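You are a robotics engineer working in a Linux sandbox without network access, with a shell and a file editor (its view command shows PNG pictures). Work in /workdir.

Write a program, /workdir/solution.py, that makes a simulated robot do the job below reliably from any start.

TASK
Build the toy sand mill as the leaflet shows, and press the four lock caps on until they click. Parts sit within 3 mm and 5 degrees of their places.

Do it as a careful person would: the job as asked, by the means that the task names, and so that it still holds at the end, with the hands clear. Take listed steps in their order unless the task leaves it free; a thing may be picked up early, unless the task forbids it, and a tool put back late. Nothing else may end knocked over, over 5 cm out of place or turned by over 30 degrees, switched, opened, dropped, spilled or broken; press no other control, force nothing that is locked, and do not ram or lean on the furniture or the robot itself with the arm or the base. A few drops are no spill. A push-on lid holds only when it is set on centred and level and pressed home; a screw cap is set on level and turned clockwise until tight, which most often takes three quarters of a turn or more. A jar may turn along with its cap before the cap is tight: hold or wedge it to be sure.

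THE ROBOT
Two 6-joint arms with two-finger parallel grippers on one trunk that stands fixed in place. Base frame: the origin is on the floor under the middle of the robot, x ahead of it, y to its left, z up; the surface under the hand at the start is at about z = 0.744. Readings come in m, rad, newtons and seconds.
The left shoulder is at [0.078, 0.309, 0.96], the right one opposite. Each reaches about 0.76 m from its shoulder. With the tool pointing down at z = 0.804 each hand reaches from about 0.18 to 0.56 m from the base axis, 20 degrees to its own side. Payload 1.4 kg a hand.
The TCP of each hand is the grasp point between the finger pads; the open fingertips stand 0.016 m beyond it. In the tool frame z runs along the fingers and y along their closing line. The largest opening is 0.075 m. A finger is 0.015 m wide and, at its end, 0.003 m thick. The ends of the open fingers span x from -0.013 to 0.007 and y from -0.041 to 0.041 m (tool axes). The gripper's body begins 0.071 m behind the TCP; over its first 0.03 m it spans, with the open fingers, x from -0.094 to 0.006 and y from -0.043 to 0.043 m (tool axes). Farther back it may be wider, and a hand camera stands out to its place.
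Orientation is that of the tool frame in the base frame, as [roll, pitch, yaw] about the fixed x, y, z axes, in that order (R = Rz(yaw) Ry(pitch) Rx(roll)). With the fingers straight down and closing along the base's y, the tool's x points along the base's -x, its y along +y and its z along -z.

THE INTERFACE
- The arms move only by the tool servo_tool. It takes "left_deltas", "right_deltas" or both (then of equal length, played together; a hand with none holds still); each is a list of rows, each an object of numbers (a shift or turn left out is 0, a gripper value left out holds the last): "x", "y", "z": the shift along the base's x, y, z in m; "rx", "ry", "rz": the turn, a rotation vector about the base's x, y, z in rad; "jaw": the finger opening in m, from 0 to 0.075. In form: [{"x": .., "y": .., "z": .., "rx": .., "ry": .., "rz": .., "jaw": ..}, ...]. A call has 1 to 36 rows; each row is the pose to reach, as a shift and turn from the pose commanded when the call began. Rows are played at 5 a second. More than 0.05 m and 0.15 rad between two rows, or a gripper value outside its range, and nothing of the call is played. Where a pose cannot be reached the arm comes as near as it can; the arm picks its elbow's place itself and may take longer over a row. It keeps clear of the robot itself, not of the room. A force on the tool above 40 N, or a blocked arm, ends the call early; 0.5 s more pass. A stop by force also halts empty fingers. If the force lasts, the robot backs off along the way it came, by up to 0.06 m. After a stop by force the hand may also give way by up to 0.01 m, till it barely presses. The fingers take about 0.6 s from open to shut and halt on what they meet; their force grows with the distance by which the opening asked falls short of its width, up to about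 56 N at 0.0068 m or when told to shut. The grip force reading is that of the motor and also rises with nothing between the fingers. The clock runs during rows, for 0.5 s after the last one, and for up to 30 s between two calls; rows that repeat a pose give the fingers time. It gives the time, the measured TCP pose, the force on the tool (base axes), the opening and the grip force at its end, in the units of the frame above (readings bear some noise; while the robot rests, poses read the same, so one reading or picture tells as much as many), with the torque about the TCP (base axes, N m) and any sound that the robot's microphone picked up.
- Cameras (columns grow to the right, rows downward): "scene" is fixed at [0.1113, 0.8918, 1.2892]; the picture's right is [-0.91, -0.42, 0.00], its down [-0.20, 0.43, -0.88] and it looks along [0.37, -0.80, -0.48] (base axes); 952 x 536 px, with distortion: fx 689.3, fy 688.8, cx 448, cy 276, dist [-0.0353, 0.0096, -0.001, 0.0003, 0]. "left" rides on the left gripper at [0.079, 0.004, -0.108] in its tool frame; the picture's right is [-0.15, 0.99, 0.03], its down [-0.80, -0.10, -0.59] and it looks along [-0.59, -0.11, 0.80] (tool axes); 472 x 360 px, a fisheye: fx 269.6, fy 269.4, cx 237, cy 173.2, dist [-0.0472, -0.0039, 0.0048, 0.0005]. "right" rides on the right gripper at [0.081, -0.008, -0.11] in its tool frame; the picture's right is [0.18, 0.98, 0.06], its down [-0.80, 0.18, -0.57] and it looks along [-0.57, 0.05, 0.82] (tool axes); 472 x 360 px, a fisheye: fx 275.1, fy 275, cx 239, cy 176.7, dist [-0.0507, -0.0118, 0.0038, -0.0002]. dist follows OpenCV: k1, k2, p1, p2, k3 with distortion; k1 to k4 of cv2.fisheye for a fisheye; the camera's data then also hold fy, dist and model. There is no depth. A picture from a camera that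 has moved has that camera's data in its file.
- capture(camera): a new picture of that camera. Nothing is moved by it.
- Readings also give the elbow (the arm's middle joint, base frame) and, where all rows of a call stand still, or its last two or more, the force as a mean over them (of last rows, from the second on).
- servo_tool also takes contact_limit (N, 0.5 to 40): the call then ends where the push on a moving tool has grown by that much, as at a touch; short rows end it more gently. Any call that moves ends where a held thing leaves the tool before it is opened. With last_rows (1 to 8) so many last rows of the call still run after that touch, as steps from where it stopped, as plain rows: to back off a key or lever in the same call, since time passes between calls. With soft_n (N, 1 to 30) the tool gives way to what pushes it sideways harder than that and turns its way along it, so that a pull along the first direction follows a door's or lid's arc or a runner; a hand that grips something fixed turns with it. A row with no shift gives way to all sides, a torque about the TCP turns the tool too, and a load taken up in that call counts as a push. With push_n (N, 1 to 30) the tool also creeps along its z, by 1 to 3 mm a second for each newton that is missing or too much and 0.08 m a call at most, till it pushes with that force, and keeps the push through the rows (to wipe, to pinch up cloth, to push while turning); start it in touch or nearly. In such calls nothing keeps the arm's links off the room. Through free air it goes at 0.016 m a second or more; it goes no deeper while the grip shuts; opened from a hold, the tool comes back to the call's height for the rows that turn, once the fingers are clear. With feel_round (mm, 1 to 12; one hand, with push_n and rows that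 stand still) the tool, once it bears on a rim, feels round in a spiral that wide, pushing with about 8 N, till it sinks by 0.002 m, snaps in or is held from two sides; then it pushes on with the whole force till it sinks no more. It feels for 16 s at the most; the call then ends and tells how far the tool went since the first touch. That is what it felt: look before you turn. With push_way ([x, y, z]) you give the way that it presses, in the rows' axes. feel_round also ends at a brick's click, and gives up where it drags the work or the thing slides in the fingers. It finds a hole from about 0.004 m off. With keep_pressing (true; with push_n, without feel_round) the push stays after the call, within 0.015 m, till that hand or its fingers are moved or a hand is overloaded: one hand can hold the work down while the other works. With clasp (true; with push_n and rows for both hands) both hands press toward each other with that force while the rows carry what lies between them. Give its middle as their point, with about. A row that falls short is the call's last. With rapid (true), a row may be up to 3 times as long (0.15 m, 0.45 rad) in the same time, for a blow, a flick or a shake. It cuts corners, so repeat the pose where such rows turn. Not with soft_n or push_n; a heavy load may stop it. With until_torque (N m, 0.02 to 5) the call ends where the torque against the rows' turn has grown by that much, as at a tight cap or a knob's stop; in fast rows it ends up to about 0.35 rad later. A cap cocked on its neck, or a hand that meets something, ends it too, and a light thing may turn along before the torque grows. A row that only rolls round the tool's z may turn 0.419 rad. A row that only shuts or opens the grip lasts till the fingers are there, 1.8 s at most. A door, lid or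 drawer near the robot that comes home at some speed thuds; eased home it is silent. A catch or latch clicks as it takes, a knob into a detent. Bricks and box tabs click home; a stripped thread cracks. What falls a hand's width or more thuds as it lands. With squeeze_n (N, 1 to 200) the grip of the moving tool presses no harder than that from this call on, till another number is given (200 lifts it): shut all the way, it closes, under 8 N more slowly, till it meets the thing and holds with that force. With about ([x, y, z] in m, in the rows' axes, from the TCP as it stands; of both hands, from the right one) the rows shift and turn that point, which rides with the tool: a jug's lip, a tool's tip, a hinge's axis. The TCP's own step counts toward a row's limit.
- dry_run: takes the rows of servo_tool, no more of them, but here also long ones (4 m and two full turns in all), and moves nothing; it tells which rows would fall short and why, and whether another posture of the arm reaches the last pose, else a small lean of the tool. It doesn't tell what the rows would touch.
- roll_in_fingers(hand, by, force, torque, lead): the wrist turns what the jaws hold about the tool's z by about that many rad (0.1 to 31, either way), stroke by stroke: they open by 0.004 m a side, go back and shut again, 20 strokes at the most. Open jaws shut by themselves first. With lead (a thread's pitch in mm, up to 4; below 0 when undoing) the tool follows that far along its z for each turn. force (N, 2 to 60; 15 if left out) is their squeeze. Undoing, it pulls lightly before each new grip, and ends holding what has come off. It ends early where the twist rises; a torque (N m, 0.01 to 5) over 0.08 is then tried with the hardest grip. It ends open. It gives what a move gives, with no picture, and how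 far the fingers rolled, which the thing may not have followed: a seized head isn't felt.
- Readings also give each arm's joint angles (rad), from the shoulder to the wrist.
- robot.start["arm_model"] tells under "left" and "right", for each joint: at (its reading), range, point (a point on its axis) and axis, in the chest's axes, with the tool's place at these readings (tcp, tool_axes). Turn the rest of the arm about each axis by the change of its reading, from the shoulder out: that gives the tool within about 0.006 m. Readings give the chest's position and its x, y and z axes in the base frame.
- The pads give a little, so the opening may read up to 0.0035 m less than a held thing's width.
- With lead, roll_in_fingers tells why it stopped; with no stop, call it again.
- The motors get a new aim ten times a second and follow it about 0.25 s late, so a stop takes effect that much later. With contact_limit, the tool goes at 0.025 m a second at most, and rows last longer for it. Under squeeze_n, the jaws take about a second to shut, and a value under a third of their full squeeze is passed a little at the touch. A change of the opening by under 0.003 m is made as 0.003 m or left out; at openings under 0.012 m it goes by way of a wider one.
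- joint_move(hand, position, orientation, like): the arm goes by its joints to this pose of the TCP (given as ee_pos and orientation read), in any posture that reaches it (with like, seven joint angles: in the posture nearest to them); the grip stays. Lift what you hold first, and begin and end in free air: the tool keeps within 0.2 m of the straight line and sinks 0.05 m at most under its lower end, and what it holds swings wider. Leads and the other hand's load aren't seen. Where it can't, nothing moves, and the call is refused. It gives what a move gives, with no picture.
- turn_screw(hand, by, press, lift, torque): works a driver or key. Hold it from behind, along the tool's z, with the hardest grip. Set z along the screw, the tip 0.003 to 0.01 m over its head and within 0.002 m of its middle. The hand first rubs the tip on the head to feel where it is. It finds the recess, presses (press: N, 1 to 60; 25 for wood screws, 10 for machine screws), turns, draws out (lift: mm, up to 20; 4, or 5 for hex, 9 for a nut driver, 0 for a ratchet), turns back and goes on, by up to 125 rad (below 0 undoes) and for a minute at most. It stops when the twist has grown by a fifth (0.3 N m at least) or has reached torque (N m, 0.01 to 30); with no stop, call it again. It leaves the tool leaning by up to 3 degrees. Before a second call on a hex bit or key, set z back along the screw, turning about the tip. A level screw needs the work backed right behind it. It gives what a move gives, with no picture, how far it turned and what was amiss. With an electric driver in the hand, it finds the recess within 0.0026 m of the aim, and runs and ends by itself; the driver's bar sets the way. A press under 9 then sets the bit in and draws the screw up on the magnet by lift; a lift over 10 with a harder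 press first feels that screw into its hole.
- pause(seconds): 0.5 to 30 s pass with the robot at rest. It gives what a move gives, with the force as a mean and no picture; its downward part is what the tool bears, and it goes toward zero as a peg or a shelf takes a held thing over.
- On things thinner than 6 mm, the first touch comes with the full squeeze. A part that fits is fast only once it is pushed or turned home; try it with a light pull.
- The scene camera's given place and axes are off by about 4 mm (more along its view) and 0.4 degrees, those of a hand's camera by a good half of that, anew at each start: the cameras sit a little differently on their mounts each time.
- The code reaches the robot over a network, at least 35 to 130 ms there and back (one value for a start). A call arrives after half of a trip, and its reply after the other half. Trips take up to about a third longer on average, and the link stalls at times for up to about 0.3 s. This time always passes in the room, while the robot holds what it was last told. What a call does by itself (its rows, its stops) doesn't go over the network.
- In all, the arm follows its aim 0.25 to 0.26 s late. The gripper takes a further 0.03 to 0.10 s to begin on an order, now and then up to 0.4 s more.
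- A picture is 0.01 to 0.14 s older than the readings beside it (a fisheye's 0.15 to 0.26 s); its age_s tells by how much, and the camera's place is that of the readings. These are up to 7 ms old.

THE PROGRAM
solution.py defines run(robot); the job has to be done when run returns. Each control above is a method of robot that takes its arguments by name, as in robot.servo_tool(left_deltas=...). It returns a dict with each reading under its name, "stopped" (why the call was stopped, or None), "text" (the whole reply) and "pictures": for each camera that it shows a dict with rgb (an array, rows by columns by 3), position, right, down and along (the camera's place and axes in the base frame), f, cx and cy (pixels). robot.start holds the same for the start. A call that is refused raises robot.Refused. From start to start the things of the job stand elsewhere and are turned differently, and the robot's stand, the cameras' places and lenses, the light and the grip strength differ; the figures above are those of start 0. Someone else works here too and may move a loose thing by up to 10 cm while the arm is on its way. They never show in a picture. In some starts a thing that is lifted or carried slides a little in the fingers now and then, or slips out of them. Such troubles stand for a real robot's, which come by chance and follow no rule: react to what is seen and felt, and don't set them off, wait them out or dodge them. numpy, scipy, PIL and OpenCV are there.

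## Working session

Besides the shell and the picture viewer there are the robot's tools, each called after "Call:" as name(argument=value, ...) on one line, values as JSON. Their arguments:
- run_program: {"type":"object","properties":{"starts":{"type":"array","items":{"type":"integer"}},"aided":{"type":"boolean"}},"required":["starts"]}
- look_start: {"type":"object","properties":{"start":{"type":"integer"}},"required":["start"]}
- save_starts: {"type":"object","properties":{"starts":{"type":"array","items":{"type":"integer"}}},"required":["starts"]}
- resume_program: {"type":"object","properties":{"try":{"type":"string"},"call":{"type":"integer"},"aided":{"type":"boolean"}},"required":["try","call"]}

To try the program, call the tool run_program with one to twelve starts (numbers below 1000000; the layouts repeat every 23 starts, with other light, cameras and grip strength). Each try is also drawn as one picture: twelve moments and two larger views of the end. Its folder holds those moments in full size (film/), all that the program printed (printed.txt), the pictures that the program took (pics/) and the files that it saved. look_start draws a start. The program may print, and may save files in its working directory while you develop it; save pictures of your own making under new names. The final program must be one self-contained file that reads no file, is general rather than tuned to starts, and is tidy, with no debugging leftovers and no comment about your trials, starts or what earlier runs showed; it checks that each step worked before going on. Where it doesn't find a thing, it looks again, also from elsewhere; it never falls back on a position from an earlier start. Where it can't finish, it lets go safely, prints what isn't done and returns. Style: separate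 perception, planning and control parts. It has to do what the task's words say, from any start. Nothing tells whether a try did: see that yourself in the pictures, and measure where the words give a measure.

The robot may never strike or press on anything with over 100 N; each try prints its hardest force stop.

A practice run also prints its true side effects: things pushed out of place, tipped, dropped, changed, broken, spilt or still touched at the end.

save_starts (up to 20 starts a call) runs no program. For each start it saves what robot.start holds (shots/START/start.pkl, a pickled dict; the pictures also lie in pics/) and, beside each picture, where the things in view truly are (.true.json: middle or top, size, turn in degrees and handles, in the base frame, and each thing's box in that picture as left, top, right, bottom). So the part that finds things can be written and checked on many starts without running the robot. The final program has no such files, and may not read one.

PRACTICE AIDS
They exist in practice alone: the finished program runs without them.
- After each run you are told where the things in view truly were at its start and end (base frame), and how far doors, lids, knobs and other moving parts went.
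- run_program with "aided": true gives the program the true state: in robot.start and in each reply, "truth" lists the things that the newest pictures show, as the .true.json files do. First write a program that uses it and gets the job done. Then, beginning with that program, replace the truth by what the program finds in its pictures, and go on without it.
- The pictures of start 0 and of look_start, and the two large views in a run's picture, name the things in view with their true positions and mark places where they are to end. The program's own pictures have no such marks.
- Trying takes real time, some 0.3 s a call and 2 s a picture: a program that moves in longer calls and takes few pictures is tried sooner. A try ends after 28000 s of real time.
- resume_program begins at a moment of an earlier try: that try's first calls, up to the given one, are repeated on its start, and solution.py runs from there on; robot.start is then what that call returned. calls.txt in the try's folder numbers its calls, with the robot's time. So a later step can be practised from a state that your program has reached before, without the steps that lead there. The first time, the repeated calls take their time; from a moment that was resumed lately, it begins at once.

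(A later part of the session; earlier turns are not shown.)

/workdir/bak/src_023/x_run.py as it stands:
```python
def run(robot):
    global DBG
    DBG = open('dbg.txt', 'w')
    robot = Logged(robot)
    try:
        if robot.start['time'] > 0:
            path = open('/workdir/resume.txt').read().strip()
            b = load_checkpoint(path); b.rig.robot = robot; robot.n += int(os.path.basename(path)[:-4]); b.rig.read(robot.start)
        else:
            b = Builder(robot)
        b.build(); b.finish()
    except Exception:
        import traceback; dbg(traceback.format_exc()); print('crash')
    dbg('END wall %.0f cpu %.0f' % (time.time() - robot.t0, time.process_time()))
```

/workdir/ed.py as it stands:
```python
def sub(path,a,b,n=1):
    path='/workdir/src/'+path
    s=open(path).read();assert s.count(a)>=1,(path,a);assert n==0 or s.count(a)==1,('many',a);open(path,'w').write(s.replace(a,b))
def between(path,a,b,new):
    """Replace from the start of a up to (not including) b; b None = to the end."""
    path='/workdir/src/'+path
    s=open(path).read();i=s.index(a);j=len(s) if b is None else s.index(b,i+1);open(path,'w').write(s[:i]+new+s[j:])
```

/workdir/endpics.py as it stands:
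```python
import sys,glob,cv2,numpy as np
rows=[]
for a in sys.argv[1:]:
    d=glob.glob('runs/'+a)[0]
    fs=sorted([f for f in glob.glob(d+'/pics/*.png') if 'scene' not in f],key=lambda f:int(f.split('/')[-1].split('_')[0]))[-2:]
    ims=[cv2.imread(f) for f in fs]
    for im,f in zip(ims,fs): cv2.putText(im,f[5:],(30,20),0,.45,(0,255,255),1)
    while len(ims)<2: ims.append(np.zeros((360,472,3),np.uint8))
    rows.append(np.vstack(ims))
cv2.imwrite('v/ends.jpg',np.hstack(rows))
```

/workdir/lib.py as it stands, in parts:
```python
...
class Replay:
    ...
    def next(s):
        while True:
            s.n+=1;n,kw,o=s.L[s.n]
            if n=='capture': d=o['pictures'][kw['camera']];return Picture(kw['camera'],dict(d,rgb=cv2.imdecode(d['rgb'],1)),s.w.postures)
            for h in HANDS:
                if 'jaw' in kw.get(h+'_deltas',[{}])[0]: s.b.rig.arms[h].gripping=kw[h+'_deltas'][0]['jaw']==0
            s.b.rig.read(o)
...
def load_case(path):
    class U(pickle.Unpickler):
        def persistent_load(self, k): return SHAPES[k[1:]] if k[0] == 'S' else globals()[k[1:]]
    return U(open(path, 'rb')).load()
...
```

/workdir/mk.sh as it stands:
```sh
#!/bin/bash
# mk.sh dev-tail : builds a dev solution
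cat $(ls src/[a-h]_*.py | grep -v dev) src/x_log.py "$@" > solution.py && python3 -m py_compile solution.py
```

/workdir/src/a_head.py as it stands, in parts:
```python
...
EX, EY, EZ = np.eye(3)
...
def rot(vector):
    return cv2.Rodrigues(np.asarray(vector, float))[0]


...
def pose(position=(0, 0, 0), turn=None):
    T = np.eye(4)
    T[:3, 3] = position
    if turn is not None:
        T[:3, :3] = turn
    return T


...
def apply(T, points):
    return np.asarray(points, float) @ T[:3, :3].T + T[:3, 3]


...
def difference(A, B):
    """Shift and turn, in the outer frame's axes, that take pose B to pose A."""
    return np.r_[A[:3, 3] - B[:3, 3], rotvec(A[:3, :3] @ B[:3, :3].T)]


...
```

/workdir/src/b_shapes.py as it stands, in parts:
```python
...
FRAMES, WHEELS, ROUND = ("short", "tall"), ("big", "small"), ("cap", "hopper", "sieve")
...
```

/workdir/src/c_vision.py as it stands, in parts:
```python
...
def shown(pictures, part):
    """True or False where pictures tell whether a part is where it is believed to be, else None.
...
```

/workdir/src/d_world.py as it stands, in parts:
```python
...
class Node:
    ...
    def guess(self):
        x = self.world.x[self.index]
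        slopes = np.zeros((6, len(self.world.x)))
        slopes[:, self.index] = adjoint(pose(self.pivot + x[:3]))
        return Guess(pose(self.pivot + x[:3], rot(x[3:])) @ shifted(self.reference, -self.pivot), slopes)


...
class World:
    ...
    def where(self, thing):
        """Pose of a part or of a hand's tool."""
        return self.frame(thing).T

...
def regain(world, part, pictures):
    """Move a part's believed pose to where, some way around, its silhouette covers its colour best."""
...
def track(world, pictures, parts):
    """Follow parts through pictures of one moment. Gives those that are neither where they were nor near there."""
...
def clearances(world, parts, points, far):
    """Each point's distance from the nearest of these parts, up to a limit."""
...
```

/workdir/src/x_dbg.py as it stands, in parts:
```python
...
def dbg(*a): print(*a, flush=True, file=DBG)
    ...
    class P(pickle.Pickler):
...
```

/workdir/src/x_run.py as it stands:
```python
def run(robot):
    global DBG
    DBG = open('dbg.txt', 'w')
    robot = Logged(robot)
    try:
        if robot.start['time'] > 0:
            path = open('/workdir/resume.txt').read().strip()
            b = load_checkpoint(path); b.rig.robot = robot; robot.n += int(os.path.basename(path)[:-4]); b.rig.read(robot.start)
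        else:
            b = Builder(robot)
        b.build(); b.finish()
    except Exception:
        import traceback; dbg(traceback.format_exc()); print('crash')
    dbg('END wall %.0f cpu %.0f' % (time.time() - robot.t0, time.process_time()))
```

```bash
cd /workdir && cat > t97.py <<'EOF'
# slides: the believed pose is shifted, and the tracker has to come back
from lib import *
import lib,collections
lib.dbg=lambda *a:None
def run(f,shift,turn):
    w,pics,parts=load_case(f);w.rng=np.random.default_rng(0);p=parts[0]
    if shift is not None:
        tool=w.where(p.holder);d=tool[:3,:3].T@shift;d[1]=0
        p.node.reference=pose(d)@pose(0.0*EZ,rot(EY*turn))@p.node.reference
    t=time.time();lost=list(lib.track(w,pics,parts))
    return (None if p in lost else p.node.guess().T),pics[0].matches.get(p,(0,0))[1],time.time()-t,p
R=collections.defaultdict(list)
fs=sorted(sum((glob.glob(f'hs/{a}.pkl')[::int(os.environ.get('STEP',1))] for a in sys.argv[1:]),[]))
CASES=[(0.003,0),(0.006,0),(0.01,0),(0.003,.15),(0.003,-.15)]
for f in fs:
    T0,s0,t0,p=run(f,None,0);s=f[3:-4]+' %.2f %.1fs |'%(s0,t0)
    for i,(dz,turn) in enumerate(CASES):
        T,sh,t,_=run(f,dz*EZ,turn)
        e=None if T is None else 1000*np.linalg.norm(apply(T,p.shape.centre)-apply(T0,p.shape.centre))
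        a=None if T is None else np.degrees(np.arccos(np.clip((T[:3,:3].T@T0[:3,:3])[(1,1) if p.kind in WHEELS else (2,2)],-1,1)))
        s+='   lost     |' if T is None else ' %4.1f %2.0f° %.2f%s|'%(e,a,sh,'*' if e>1.5 or a>4 else ' ')
    print(s,flush=True)
EOF
sed -n '/^class Node/,/^class ArmModel/p' src/d_world.py
(STEP=2 timeout 550 python3 t97.py 'tall*' 'short*' 'big*' 'small*' > o1 2>&1 &); STEP=2 timeout 550 python3 t97.py 'cap*' 'deck*' 'hopper*' 'sieve*' > o2 2>&1; sleep 15; cat o1 o2
```

```text
class Node:
    """An uncertain pose: six numbers of the state shift it and turn it about a pivot."""

    def __init__(self, world, T, sigmas):
        self.world, self.index = world, world.allot(sigmas)
        self.reference, self.pivot = T, T[:3, 3]

    def reset(self, T, sigmas, pivot=None):
        self.reference, self.pivot = T, T[:3, 3] if pivot is None else np.asarray(pivot, float)
        self.world.x[self.index] = 0
        self.world.P[self.index] = self.world.P[:, self.index] = 0
        self.loosen(sigmas)

    def loosen(self, sigmas):
        self.world.P[self.index, self.index] += np.square(sigmas)

    def guess(self):
        x = self.world.x[self.index]
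        slopes = np.zeros((6, len(self.world.x)))
        slopes[:, self.index] = adjoint(pose(self.pivot + x[:3]))
        return Guess(pose(self.pivot + x[:3], rot(x[3:])) @ shifted(self.reference, -self.pivot), slopes)


class ArmModel:
big_023_145_72 0.97 0.3s |  0.2  0° 0.95 |  0.2  0° 0.95 |  0.2  0° 0.95 |  5.4  0° 0.61*|  0.7  1° 0.88 |
big_023_146_110 0.96 0.2s |  0.3  0° 0.97 |  0.5  0° 0.97 |  0.2  0° 0.97 |  0.3  0° 0.96 |  0.2  0° 0.95 |
big_023_147_73 0.93 0.2s |  0.1  0° 0.91 |  0.1  0° 0.91 |  0.3  0° 0.93 |  4.0  0° 0.61*|  0.1  0° 0.91 |
big_023_150_88 0.96 0.2s |  0.3  0° 0.95 |  0.1  0° 0.95 |  0.3  0° 0.94 |  3.8  0° 0.64*|  0.1  0° 0.95 |
short_023_143_36 1.00 0.1s |  2.8  0° 0.73*|  5.9  0° 0.63*|  9.9  0° 0.57*|  2.6  8° 0.64*|  1.1  0° 0.98 |
short_023_144_25 0.99 0.1s |  2.9  0° 0.72*|  5.9  0° 0.64*| 10.0  0° 0.58*|  2.7  8° 0.63*|  1.2  1° 0.99 |
short_023_144_49 0.98 0.1s |  2.9  0° 0.70*|  6.0  0° 0.61*| 10.1  0° 0.56*|  2.8  8° 0.61*|  0.8  0° 0.97 |
short_023_146_24 0.98 0.2s |  2.3  0° 0.70*|  5.6  0° 0.65*| 10.2  0° 0.59*|  2.9  9° 0.58*|  3.8  8° 0.61*|
short_023_146_65 0.99 0.2s |  2.1  0° 0.71*|  5.4  0° 0.65*| 10.1  0° 0.57*|  0.3  0° 0.95 |  3.2  8° 0.59*|
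short_023_149_83 0.89 0.2s |  2.7  0° 0.66*|  5.8  0° 0.57*|  5.1  0° 0.76*|  1.0  1° 0.81 |  0.3  0° 0.91 |
short_023_150_48 1.00 0.2s |  0.6  1° 0.98 |  0.8  1° 0.96 |  1.4  1° 0.92 |  0.7  1° 0.96 |  0.3  0° 1.00 |
short_023_152_24 0.98 0.2s |  2.7  0° 0.69*|  5.8  0° 0.64*|  9.8  0° 0.56*|  2.7  8° 0.61*|  0.8  0° 0.95 |
small_023_143_189 0.97 0.2s |  1.0  0° 0.95 |  0.9  0° 0.96 |  1.0  0° 0.96 |  3.7  0° 0.64*|  0.9  0° 0.97 |
small_023_147_162 0.90 0.2s |  0.1  0° 0.89 |  0.1  0° 0.90 |  0.1  0° 0.89 |  3.5  0° 0.62*|  0.1  0° 0.90 |
small_023_149_216 0.93 0.2s |  0.8  0° 0.92 |  1.8  1° 0.89*|  1.9  1° 0.89*|  3.6  0° 0.60*|  0.6  0° 0.92 |
small_023_150_277 0.93 0.2s |  0.4  0° 0.95 |  0.3  0° 0.92 |  0.2  0° 0.94 |  3.4  0° 0.62*|  0.2  0° 0.94 |
tall_023_143_123 0.94 0.1s |  0.2  0° 0.94 |  0.1  0° 0.93 |  0.2  0° 0.95 |  0.1  0° 0.93 |  0.3  0° 0.95 |
tall_023_144_95 0.93 0.1s |  2.8  0° 0.72*|  5.9  0° 0.67*| 10.0  0° 0.60*|  5.9  4° 0.74*|  1.4  1° 0.92 |
tall_023_145_119 0.94 0.2s |  2.7  0° 0.75*|  5.9  0° 0.70*| 10.0  0° 0.61*|  3.6  4° 0.79*|  0.2  0° 0.94 |
tall_023_145_95 0.94 0.2s |  2.4  0° 0.72*|  5.7  0° 0.65*|  9.9  0° 0.61*|  5.9  3° 0.67*|  0.2  0° 0.94 |
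tall_023_147_117 0.93 0.2s |  0.1  0° 0.92 |  0.3  0° 0.92 |  0.4  0° 0.92 |  0.1  0° 0.92 |  0.1  0° 0.92 |
tall_023_147_96 0.93 0.2s |  2.5  0° 0.74*|  5.8  0° 0.68*| 10.0  0° 0.61*|  5.2  4° 0.74*|  0.3  0° 0.94 |
tall_023_149_135 0.83 0.1s |  2.8  0° 0.66*|  5.9  0° 0.59*|  3.1  5° 0.62*|  3.1  5° 0.62*|  0.2  0° 0.85 |
tall_023_149_169 0.82 0.1s |  2.5  0° 0.64*|  5.7  0° 0.61*|  6.5  4° 0.66*|  4.0  5° 0.68*|  0.2  1° 0.86 |
tall_023_152_135 0.96 0.2s |  0.1  0° 0.95 |  5.8  0° 0.60*|  0.6  0° 0.92 |  0.1  0° 0.95 |  0.1  0° 0.95 |
cap_023_143_235 0.97 0.2s |  0.2  1° 0.97 |  0.0  2° 0.97 |  0.3  3° 0.97 |  2.6  5° 0.97*|  0.2  5° 0.97*|
cap_023_143_281 1.00 0.2s |  1.0  1° 0.97 |  0.6  2° 1.00 |  0.3  1° 1.00 |  2.0  6° 0.72*|  0.3  3° 1.00 |
cap_023_143_330 0.93 0.1s |  1.1  0° 0.93 |  0.4  3° 0.97 |  0.1  2° 0.96 |  2.8  6° 0.88*|  0.1  5° 0.96*|
cap_023_145_382 1.00 0.1s |  0.7  1° 0.96 |  0.8  4° 0.96 |  2.2 12° 0.97*|  1.9  6° 0.93*|  0.7  5° 1.00*|
cap_023_145_404 1.00 0.2s |  0.7  0° 1.00 |  0.6  1° 1.00 |  0.3  2° 1.00 |  1.8  7° 0.64*|  0.1  1° 1.00 |
cap_023_146_259 0.93 0.2s |  0.8  1° 0.94 |  0.6  5° 0.94*|  1.2 11° 0.92*|  1.9  6° 0.91*|  0.6  8° 0.97*|
cap_023_146_289 0.97 0.2s |  0.6  1° 0.97 |  0.5  1° 0.97 |  0.2  2° 1.00 |  2.6  7° 0.69*|  0.2  2° 1.00 |
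cap_023_147_217 0.91 0.2s |  0.3  1° 0.91 |  0.4  1° 0.88 |  0.3  2° 0.88 |  1.3  6° 0.74*|  0.1  2° 0.88 |
cap_023_147_243 0.94 0.2s |  0.4  1° 1.00 |  2.3  3° 0.88*|  0.6  2° 0.91 |  1.7  8° 0.59*|  0.3  6° 1.00*|
cap_023_149_264 1.00 0.1s |  0.8  0° 1.00 |  0.1  1° 1.00 |  0.7  2° 1.00 |  2.9  7° 0.61*|  0.1  1° 1.00 |
cap_023_149_298 1.00 0.2s |  0.3  0° 1.00 |  1.2  4° 1.00 |  1.0  4° 1.00 |  1.6  3° 0.97*|  0.7  1° 1.00 |
cap_023_150_358 0.76 0.2s |  0.8  0° 0.76 |  0.4  1° 0.77 |  3.4  2° 0.84*|  2.7  5° 0.73*|  0.4  4° 0.73 |
cap_023_150_385 0.70 0.2s |  1.2  1° 0.75 |  3.1  1° 0.85*|  0.8  2° 0.92 |  3.2  5° 0.85*|  0.9  0° 0.89 |
cap_023_150_422 0.93 0.1s |  0.8  0° 0.92 |  0.6  1° 0.91 |  1.7  2° 0.92*|  2.1  5° 0.86*|  0.2  5° 0.93*|
cap_023_152_227 1.00 0.1s |  0.1  1° 1.00 |  0.2  2° 1.00 |  1.1  3° 0.97 |  2.6  7° 0.80*|  0.2  2° 1.00 |
cap_023_152_254 0.97 0.2s |  0.2  1° 0.91 |  0.1  3° 0.97 |  0.2  4° 1.00*|  2.1  7° 0.68*|  0.2  3° 1.00 |
deck_023_143_214 0.76 0.1s |  0.2  0° 0.77 |  3.7  5° 0.75*|  5.4  9° 0.73*|  0.2  0° 0.78 |  5.4 10° 0.66*|
deck_023_144_167 0.79 0.1s |  1.9  2° 0.74*|  2.4  3° 0.74*|  1.9  2° 0.74*|  2.4  3° 0.73*|  2.8  6° 0.69*|
deck_023_145_240 0.80 0.3s |  4.1  3° 0.69*|  8.3  7° 0.60*|  0.1  0° 0.81 |  0.2  0° 0.80 |  0.2  0° 0.80 |
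deck_023_145_309 0.80 0.2s |  0.2  0° 0.79 |  0.3  0° 0.80 |  0.2  0° 0.80 |  0.2  0° 0.80 |  3.3  5° 0.65*|
deck_023_152_182 0.73 0.2s |  0.9  0° 0.76 |  1.8  0° 0.75*| 22.8  2° 0.60*| 21.2  2° 0.59*|  3.6  4° 0.67*|
hopper_023_145_433 0.87 0.2s |  0.8  1° 0.95 |  0.6  1° 0.92 |  0.5  0° 0.93 |  0.9  1° 0.95 |  0.5  0° 0.93 |
hopper_023_146_391 0.87 0.2s |  0.6  0° 0.84 |  1.1  0° 0.85 |  0.4  0° 0.84 |  0.6  1° 0.87 |  0.4  0° 0.84 |
hopper_023_147_324 0.91 0.2s |  0.5  0° 0.94 |  0.4  0° 0.93 |  0.2  0° 0.92 |  0.7  1° 0.94 |  0.5  0° 0.93 |
hopper_023_149_373 0.78 0.2s |  1.2  0° 0.86 |  1.3  0° 0.86 |  0.6  0° 0.83 |  1.2  0° 0.85 |  0.8  0° 0.88 |
sieve_023_144_344 0.98 0.2s |  0.1  0° 0.97 |  0.1  0° 0.98 |  0.1  0° 0.97 |  0.2  0° 0.98 |  0.0  0° 0.98 |
sieve_023_146_420 0.98 0.2s |  0.1  0° 0.98 |  0.3  0° 0.95 |  0.3  0° 0.99 |  0.1  0° 0.98 |  0.3  0° 0.98 |
sieve_023_149_399 0.94 0.2s |  0.2  0° 0.93 |  0.1  0° 0.94 |  0.2  0° 0.94 |  0.3  0° 0.94 |  0.2  1° 0.94 |
sieve_023_150_472 1.00 0.2s |  0.3  0° 1.00 |  0.2  0° 1.00 |  0.1  0° 0.99 |  0.5  0° 1.00 |  0.2  0° 1.00 |
```

```bash
cd /workdir && python3 - <<'EOF'
from ed import *
between('d_world.py','def track(world, pictures, parts):','def clearances(','''def track(world, pictures, parts):
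    """Follow parts through pictures of one moment. Gives those that are neither where they were nor near there.
    A part that has slid in the fingers may still match along its length, so a better match is sought for it too."""
    def observe():
        for picture in pictures:
            world.observe(picture, parts)

    def share_in_hand(part):
        return next((picture.matches.get(part, (0, 1.0))[1] for picture in pictures if picture.name == part.holder), 1.0)

    observe()
    for part in sorted(parts, key=lambda part: part is not world.base):
        lost, share = shown(pictures, part) is False, share_in_hand(part)
        if lost or share < 0.85:
            before = world.x.copy(), world.P.copy(), part.node.reference, part.node.pivot
            was = part.node.guess().T  # dev
            regain(world, part, pictures)
            observe()
            dbg("      regain", part.kind, lost, "%.2f -> %.2f" % (share, share_in_hand(part)), difference(part.node.guess().T, was) * 1000)  # dev
            if not (shown(pictures, part) if lost else share_in_hand(part) > share + 0.07):
                world.x, world.P, part.node.reference, part.node.pivot = before
                if lost:
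                    yield part


''')
EOF
(STEP=2 timeout 550 python3 t97.py 'tall*' 'short*' 'big*' 'small*' > o1 2>&1 &); STEP=2 timeout 550 python3 t97.py 'cap*' 'deck*' 'hopper*' 'sieve*' > o2 2>&1; sleep 45; cat o1 o2
```

```text
big_023_145_72 0.97 0.3s |  0.2  0° 0.95 |  0.2  0° 0.95 |  0.2  0° 0.95 |  0.2  0° 0.95 |  0.7  1° 0.88 |
big_023_146_110 0.96 0.2s |  0.3  0° 0.97 |  0.5  0° 0.97 |  0.2  0° 0.97 |  0.3  0° 0.96 |  0.2  0° 0.95 |
big_023_147_73 0.93 0.2s |  0.1  0° 0.91 |  0.1  0° 0.91 |  0.3  0° 0.93 |  0.2  0° 0.92 |  0.1  0° 0.91 |
big_023_150_88 0.96 0.2s |  0.3  0° 0.95 |  0.1  0° 0.95 |  0.3  0° 0.94 |  0.7  0° 0.89 |  0.1  0° 0.95 |
short_023_143_36 1.00 0.1s |  1.8  1° 0.98*|  1.9  1° 0.98*|  1.9  1° 0.97*|  1.4  0° 0.98 |  1.1  0° 0.98 |
short_023_144_25 0.99 0.1s |  0.4  0° 0.99 |  0.3  0° 1.00 |  0.2  0° 1.00 |  0.3  0° 1.00 |  1.2  1° 0.99 |
short_023_144_49 0.98 0.1s |  0.3  0° 0.98 |  0.2  0° 0.98 |  0.3  0° 0.98 |  0.2  0° 0.98 |  0.8  0° 0.97 |
short_023_146_24 0.98 0.2s |  0.3  0° 0.95 |  0.2  0° 0.99 |  0.2  0° 0.98 |  0.3  0° 0.98 |  0.2  0° 0.99 |
short_023_146_65 0.99 0.2s |  0.3  0° 0.98 |  0.2  0° 0.99 |  0.2  0° 0.98 |  0.3  0° 0.95 |  0.2  0° 0.99 |
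short_023_149_83 0.89 0.1s |  0.2  0° 0.93 |  0.2  0° 0.93 |  0.1  0° 0.93 |  0.2  0° 0.93 |  0.3  0° 0.91 |
short_023_150_48 1.00 0.2s |  0.6  1° 0.98 |  0.8  1° 0.96 |  1.4  1° 0.92 |  0.7  1° 0.96 |  0.3  0° 1.00 |
short_023_152_24 0.98 0.2s |  1.1  0° 0.96 |  0.7  0° 0.95 |  0.6  0° 0.98 |  0.7  0° 0.95 |  0.8  0° 0.95 |
small_023_143_189 0.97 0.2s |  1.0  0° 0.95 |  0.9  0° 0.96 |  1.0  0° 0.96 |  1.2  1° 0.96 |  0.9  0° 0.97 |
small_023_147_162 0.90 0.2s |  0.1  0° 0.89 |  0.1  0° 0.90 |  0.1  0° 0.89 |  0.1  0° 0.90 |  0.1  0° 0.90 |
small_023_149_216 0.93 0.2s |  0.8  0° 0.92 |  1.8  1° 0.89*|  1.9  1° 0.89*|  0.9  0° 0.92 |  0.6  0° 0.92 |
small_023_150_277 0.93 0.2s |  0.4  0° 0.95 |  0.3  0° 0.92 |  0.2  0° 0.94 |  0.9  7° 0.77*|  0.2  0° 0.94 |
tall_023_143_123 0.94 0.1s |  0.2  0° 0.94 |  0.1  0° 0.93 |  0.2  0° 0.95 |  0.1  0° 0.93 |  0.3  0° 0.95 |
tall_023_144_95 0.93 0.1s |  1.4  1° 0.93 |  1.2  0° 0.92 |  1.0  1° 0.93 |  1.1  0° 0.92 |  1.4  1° 0.92 |
tall_023_145_119 0.94 0.1s |  0.3  0° 0.94 |  0.1  0° 0.94 |  0.1  0° 0.94 |  0.2  0° 0.94 |  0.2  0° 0.94 |
tall_023_145_95 0.94 0.2s |  0.5  1° 0.91 |  0.8  1° 0.89 |  0.4  1° 0.91 |  0.5  1° 0.92 |  0.2  0° 0.94 |
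tall_023_147_117 0.93 0.2s |  0.1  0° 0.92 |  0.3  0° 0.92 |  0.4  0° 0.92 |  0.1  0° 0.92 |  0.1  0° 0.92 |
tall_023_147_96 0.93 0.1s |  0.3  0° 0.92 |  0.8  0° 0.89 |  0.7  0° 0.88 |  0.6  0° 0.89 |  0.3  0° 0.94 |
tall_023_149_135 0.86 0.6s |  0.6  1° 0.86 |  0.3  0° 0.84 |  1.0  1° 0.87 |  1.7  0° 0.85*|  0.2  0° 0.85 |
tall_023_149_169 0.89 0.6s |  0.6  0° 0.88 |  1.1  0° 0.87 |  1.0  0° 0.88 |  0.8  0° 0.90 |  1.5  1° 0.86*|
tall_023_152_135 0.96 0.2s |  0.1  0° 0.95 |  0.2  0° 0.96 |  0.6  0° 0.92 |  0.1  0° 0.95 |  0.1  0° 0.95 |
cap_023_143_235 0.97 0.2s |  0.2  1° 0.97 |  0.0  2° 0.97 |  0.3  3° 0.97 |  2.6  5° 0.97*|  0.2  5° 0.97*|
cap_023_143_281 1.00 0.2s |  1.0  1° 0.97 |  0.6  2° 1.00 |  0.3  1° 1.00 |  1.3  1° 1.00 |  0.3  3° 1.00 |
cap_023_143_330 0.93 0.1s |  1.1  0° 0.93 |  0.4  3° 0.97 |  0.1  2° 0.96 |  2.8  6° 0.88*|  0.1  5° 0.96*|
cap_023_145_382 1.00 0.2s |  0.7  1° 0.96 |  0.8  4° 0.96 |  2.2 12° 0.97*|  1.9  6° 0.93*|  0.7  5° 1.00*|
cap_023_145_404 1.00 0.2s |  0.7  0° 1.00 |  0.6  1° 1.00 |  0.3  2° 1.00 |  0.5  1° 1.00 |  0.1  1° 1.00 |
cap_023_146_259 0.93 0.2s |  0.8  1° 0.94 |  0.6  5° 0.94*|  1.2 11° 0.92*|  1.9  6° 0.91*|  0.6  8° 0.97*|
cap_023_146_289 0.97 0.2s |  0.6  1° 0.97 |  0.5  1° 0.97 |  0.2  2° 1.00 |  0.3  5° 0.97*|  0.2  2° 1.00 |
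cap_023_147_217 0.91 0.2s |  0.3  1° 0.91 |  0.4  1° 0.88 |  0.3  2° 0.88 |  0.1  3° 0.90 |  0.1  2° 0.88 |
cap_023_147_243 0.94 0.1s |  0.4  1° 1.00 |  2.3  3° 0.88*|  0.6  2° 0.91 |  0.3  1° 1.00 |  0.3  6° 1.00*|
cap_023_149_264 1.00 0.1s |  0.8  0° 1.00 |  0.1  1° 1.00 |  0.7  2° 1.00 |  0.5  5° 0.97*|  0.1  1° 1.00 |
cap_023_149_298 1.00 0.1s |  0.3  0° 1.00 |  1.2  4° 1.00 |  1.0  4° 1.00 |  1.6  3° 0.97*|  0.7  1° 1.00 |
cap_023_150_358 0.64 0.5s |  0.8  0° 0.64 |  0.4  1° 0.61 |  3.4  2° 0.84*|  2.7  5° 0.63*|  0.4  4° 0.63 |
cap_023_150_385 0.66 0.5s |  1.2  1° 0.62 |  3.1  1° 0.85*|  0.8  2° 0.92 |  3.2  5° 0.81*|  0.9  0° 0.89 |
cap_023_150_422 0.93 0.2s |  0.8  0° 0.92 |  0.6  1° 0.91 |  1.7  2° 0.92*|  2.1  5° 0.86*|  0.2  5° 0.93*|
cap_023_152_227 1.00 0.2s |  0.1  1° 1.00 |  0.2  2° 1.00 |  1.1  3° 0.97 |  0.5  1° 1.00 |  0.2  2° 1.00 |
cap_023_152_254 0.97 0.2s |  0.2  1° 0.91 |  0.1  3° 0.97 |  0.2  4° 1.00*|  0.2  9° 0.96*|  0.2  3° 1.00 |
deck_023_143_214 0.00 1.1s |  0.2  0° 0.00 |  3.7  5° 0.00*|  5.4  9° 0.73*|  0.2  0° 0.00 |  5.4 10° 0.00*|
deck_023_144_167 0.00 1.0s |  1.9  2° 0.00*|  2.4  3° 0.00*|  1.9  2° 0.74*|  2.4  3° 0.00*|  2.8  6° 0.00*|
deck_023_145_240 0.80 0.7s |  4.1  3° 0.69*|  0.2  0° 0.80 |  0.1  0° 0.81 |  0.2  0° 0.80 |  0.2  0° 0.80 |
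deck_023_145_309 0.80 0.5s |  0.2  0° 0.80 |  0.3  0° 0.79 |  0.2  0° 0.80 |  0.2  0° 0.80 |  0.2  0° 0.80 |
deck_023_152_182 0.59 0.5s |  0.9  0° 0.00 |  1.8  0° 0.75*| 22.8  2° 0.60*| 21.2  2° 0.59*|  3.6  4° 0.59*|
hopper_023_145_433 0.87 0.1s |  0.8  1° 0.95 |  0.6  1° 0.92 |  0.5  0° 0.93 |  0.9  1° 0.95 |  0.5  0° 0.93 |
hopper_023_146_391 0.87 0.1s |  0.6  0° 0.89 |  1.1  0° 0.85 |  0.4  0° 0.84 |  0.6  1° 0.87 |  0.4  0° 0.85 |
hopper_023_147_324 0.91 0.1s |  0.5  0° 0.94 |  0.4  0° 0.93 |  0.2  0° 0.92 |  0.7  1° 0.94 |  0.5  0° 0.93 |
hopper_023_149_373 0.83 1.1s |  1.2  0° 0.86 |  1.3  0° 0.86 |  0.6  0° 0.83 |  1.2  0° 0.85 |  0.8  0° 0.88 |
sieve_023_144_344 0.98 0.2s |  0.1  0° 0.97 |  0.1  0° 0.98 |  0.1  0° 0.97 |  0.2  0° 0.98 |  0.0  0° 0.98 |
sieve_023_146_420 0.98 0.2s |  0.1  0° 0.98 |  0.3  0° 0.95 |  0.3  0° 0.99 |  0.1  0° 0.98 |  0.3  0° 0.98 |
sieve_023_149_399 0.94 0.1s |  0.2  0° 0.93 |  0.1  0° 0.94 |  0.2  0° 0.94 |  0.3  0° 0.94 |  0.2  1° 0.94 |
sieve_023_150_472 1.00 0.2s |  0.3  0° 1.00 |  0.2  0° 1.00 |  0.1  0° 0.99 |  0.5  0° 1.00 |  0.2  0° 1.00 |
```

```bash
cd /workdir && python3 - <<'EOF'
from ed import *
between('d_world.py','def track(world, pictures, parts):','def clearances(','''def track(world, pictures, parts):
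    """Follow parts through pictures of one moment. Gives those that are neither where they were nor near there.
    A part that has slid in the fingers may still match along its length, so a clearly better match is sought for it."""
    def observe():
        for picture in pictures:
            world.observe(picture, parts)

    def match_in_hand(part):
        return next((p.matches[part] for p in pictures if p.name == part.holder and part in p.matches), (0, 0.0))

    observe()
    for part in sorted(parts, key=lambda part: part is not world.base):
        lost, (count, share) = shown(pictures, part) is False, match_in_hand(part)
        if not (lost or (count and share < 0.85)):
            continue
        before = world.x.copy(), world.P.copy(), part.node.reference, part.node.pivot
        matches = [picture.matches for picture in pictures]
        was = part.node.guess().T  # dev
        regain(world, part, pictures)
        observe()
        better = shown(pictures, part) and (lost or match_in_hand(part)[1] > share + 0.05 + 4 / count)
        dbg("      regain", part.kind, "lost" * lost, "BETTER" * bool(better), "%.2f -> %.2f" % (share, match_in_hand(part)[1]), difference(part.node.guess().T, was) * 1000)  # dev
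        if not better:
            world.x, world.P, part.node.reference, part.node.pivot = before
            for picture, earlier in zip(pictures, matches):
                picture.matches = earlier
            if lost:
                yield part


''')
EOF
cat > t98.py <<'EOF'
from lib import *
import lib
np.set_printoptions(precision=1,suppress=True,linewidth=200)
for f in sorted(glob.glob('hs/*.pkl')):
    lib.dbg=lambda *a:print(f[3:-4],*a) if 'regain' in a[0] else None
    w,pics,parts=load_case(f);w.rng=np.random.default_rng(0);lost=list(lib.track(w,pics,parts))
    if lost: print(f,'LOST')
    if '150_116' in f: print('down in tool',-w.where(parts[0].holder)[2,:3]*10)
EOF
python3 t98.py
```

```text
cap_023_150_358       regain cap   0.76 -> 0.64 [  -2.2   -0.1    5.9   40.7  145.4 -111.4]
cap_023_150_385       regain cap   0.70 -> 0.66 [  0.9   0.5   0.2  20.8 119.9 -20.4]
deck_023_143_214       regain deck   0.76 -> 0.00 [   11.    -12.5   -80.1   251.8 -1407.3  -231.8]
deck_023_144_167       regain deck   0.79 -> 0.00 [   -6.6    -8.7   -19.7   124.7 -1012.7   -47.9]
deck_023_145_168       regain deck  BETTER 0.70 -> 0.88 [-0.6  0.2  0.3  3.5  3.6 -0.6]
deck_023_145_240       regain deck   0.80 -> 0.80 [-0.1  0.   0.2  0.1 -4.3 -0.5]
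deck_023_145_309       regain deck   0.80 -> 0.80 [ 0.1  0.1 -0.   1.7 -2.2 -1.7]
deck_023_146_232       regain deck   0.81 -> 0.79 [ -0.8  -0.1  -1.6  27.5 -24.2 -18.9]
deck_023_147_190       regain deck   0.77 -> 0.73 [ -1.3  -0.3  -2.   26.  -61.2   8.8]
deck_023_149_239       regain deck   0.79 -> 0.75 [ -0.3  -0.4  -0.8  16.4 -10.6   5.9]
deck_023_150_304       regain deck   0.82 -> 0.73 [ 0.5 -0.4 -2.9 38.3  8.5 -1.5]
deck_023_152_182       regain deck   0.73 -> 0.59 [  7.6   9.9 -17.5  22.5 -37.6  39. ]
hopper_023_149_373       regain hopper   0.78 -> 0.83 [ -0.    0.   -0.6 -33.2   1.1 -48.1]
small_023_146_210       regain small   0.84 -> 0.89 [  -0.8    0.1    0.9   12.9 -611.    -9.3]
tall_023_143_148       regain tall   0.81 -> 0.77 [ 1.1 -0.2 -2.9 -0.  31.7 11.8]
tall_023_149_135       regain tall   0.83 -> 0.86 [ 0.2 -0.1  0.3  4.   8.6 -1.6]
tall_023_149_169       regain tall   0.82 -> 0.89 [  0.3   1.4   0.2 -11.9  11.9 -29.6]
tall_023_150_116       regain tall  BETTER 0.60 -> 0.92 [  0.7  -0.2  11.1   4.2 -42.8  -3.6]
down in tool [3.3 0.  9.4]
tall_023_150_164       regain tall  BETTER 0.72 -> 0.93 [ -2.5  -2.4   5.2  29.4 -82.5  32.5]
```

```bash
cd /workdir && ./mk.sh src/x_dbg.py src/x_run.py && cp -r src bak/src_024
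```

```text
(no output)
```

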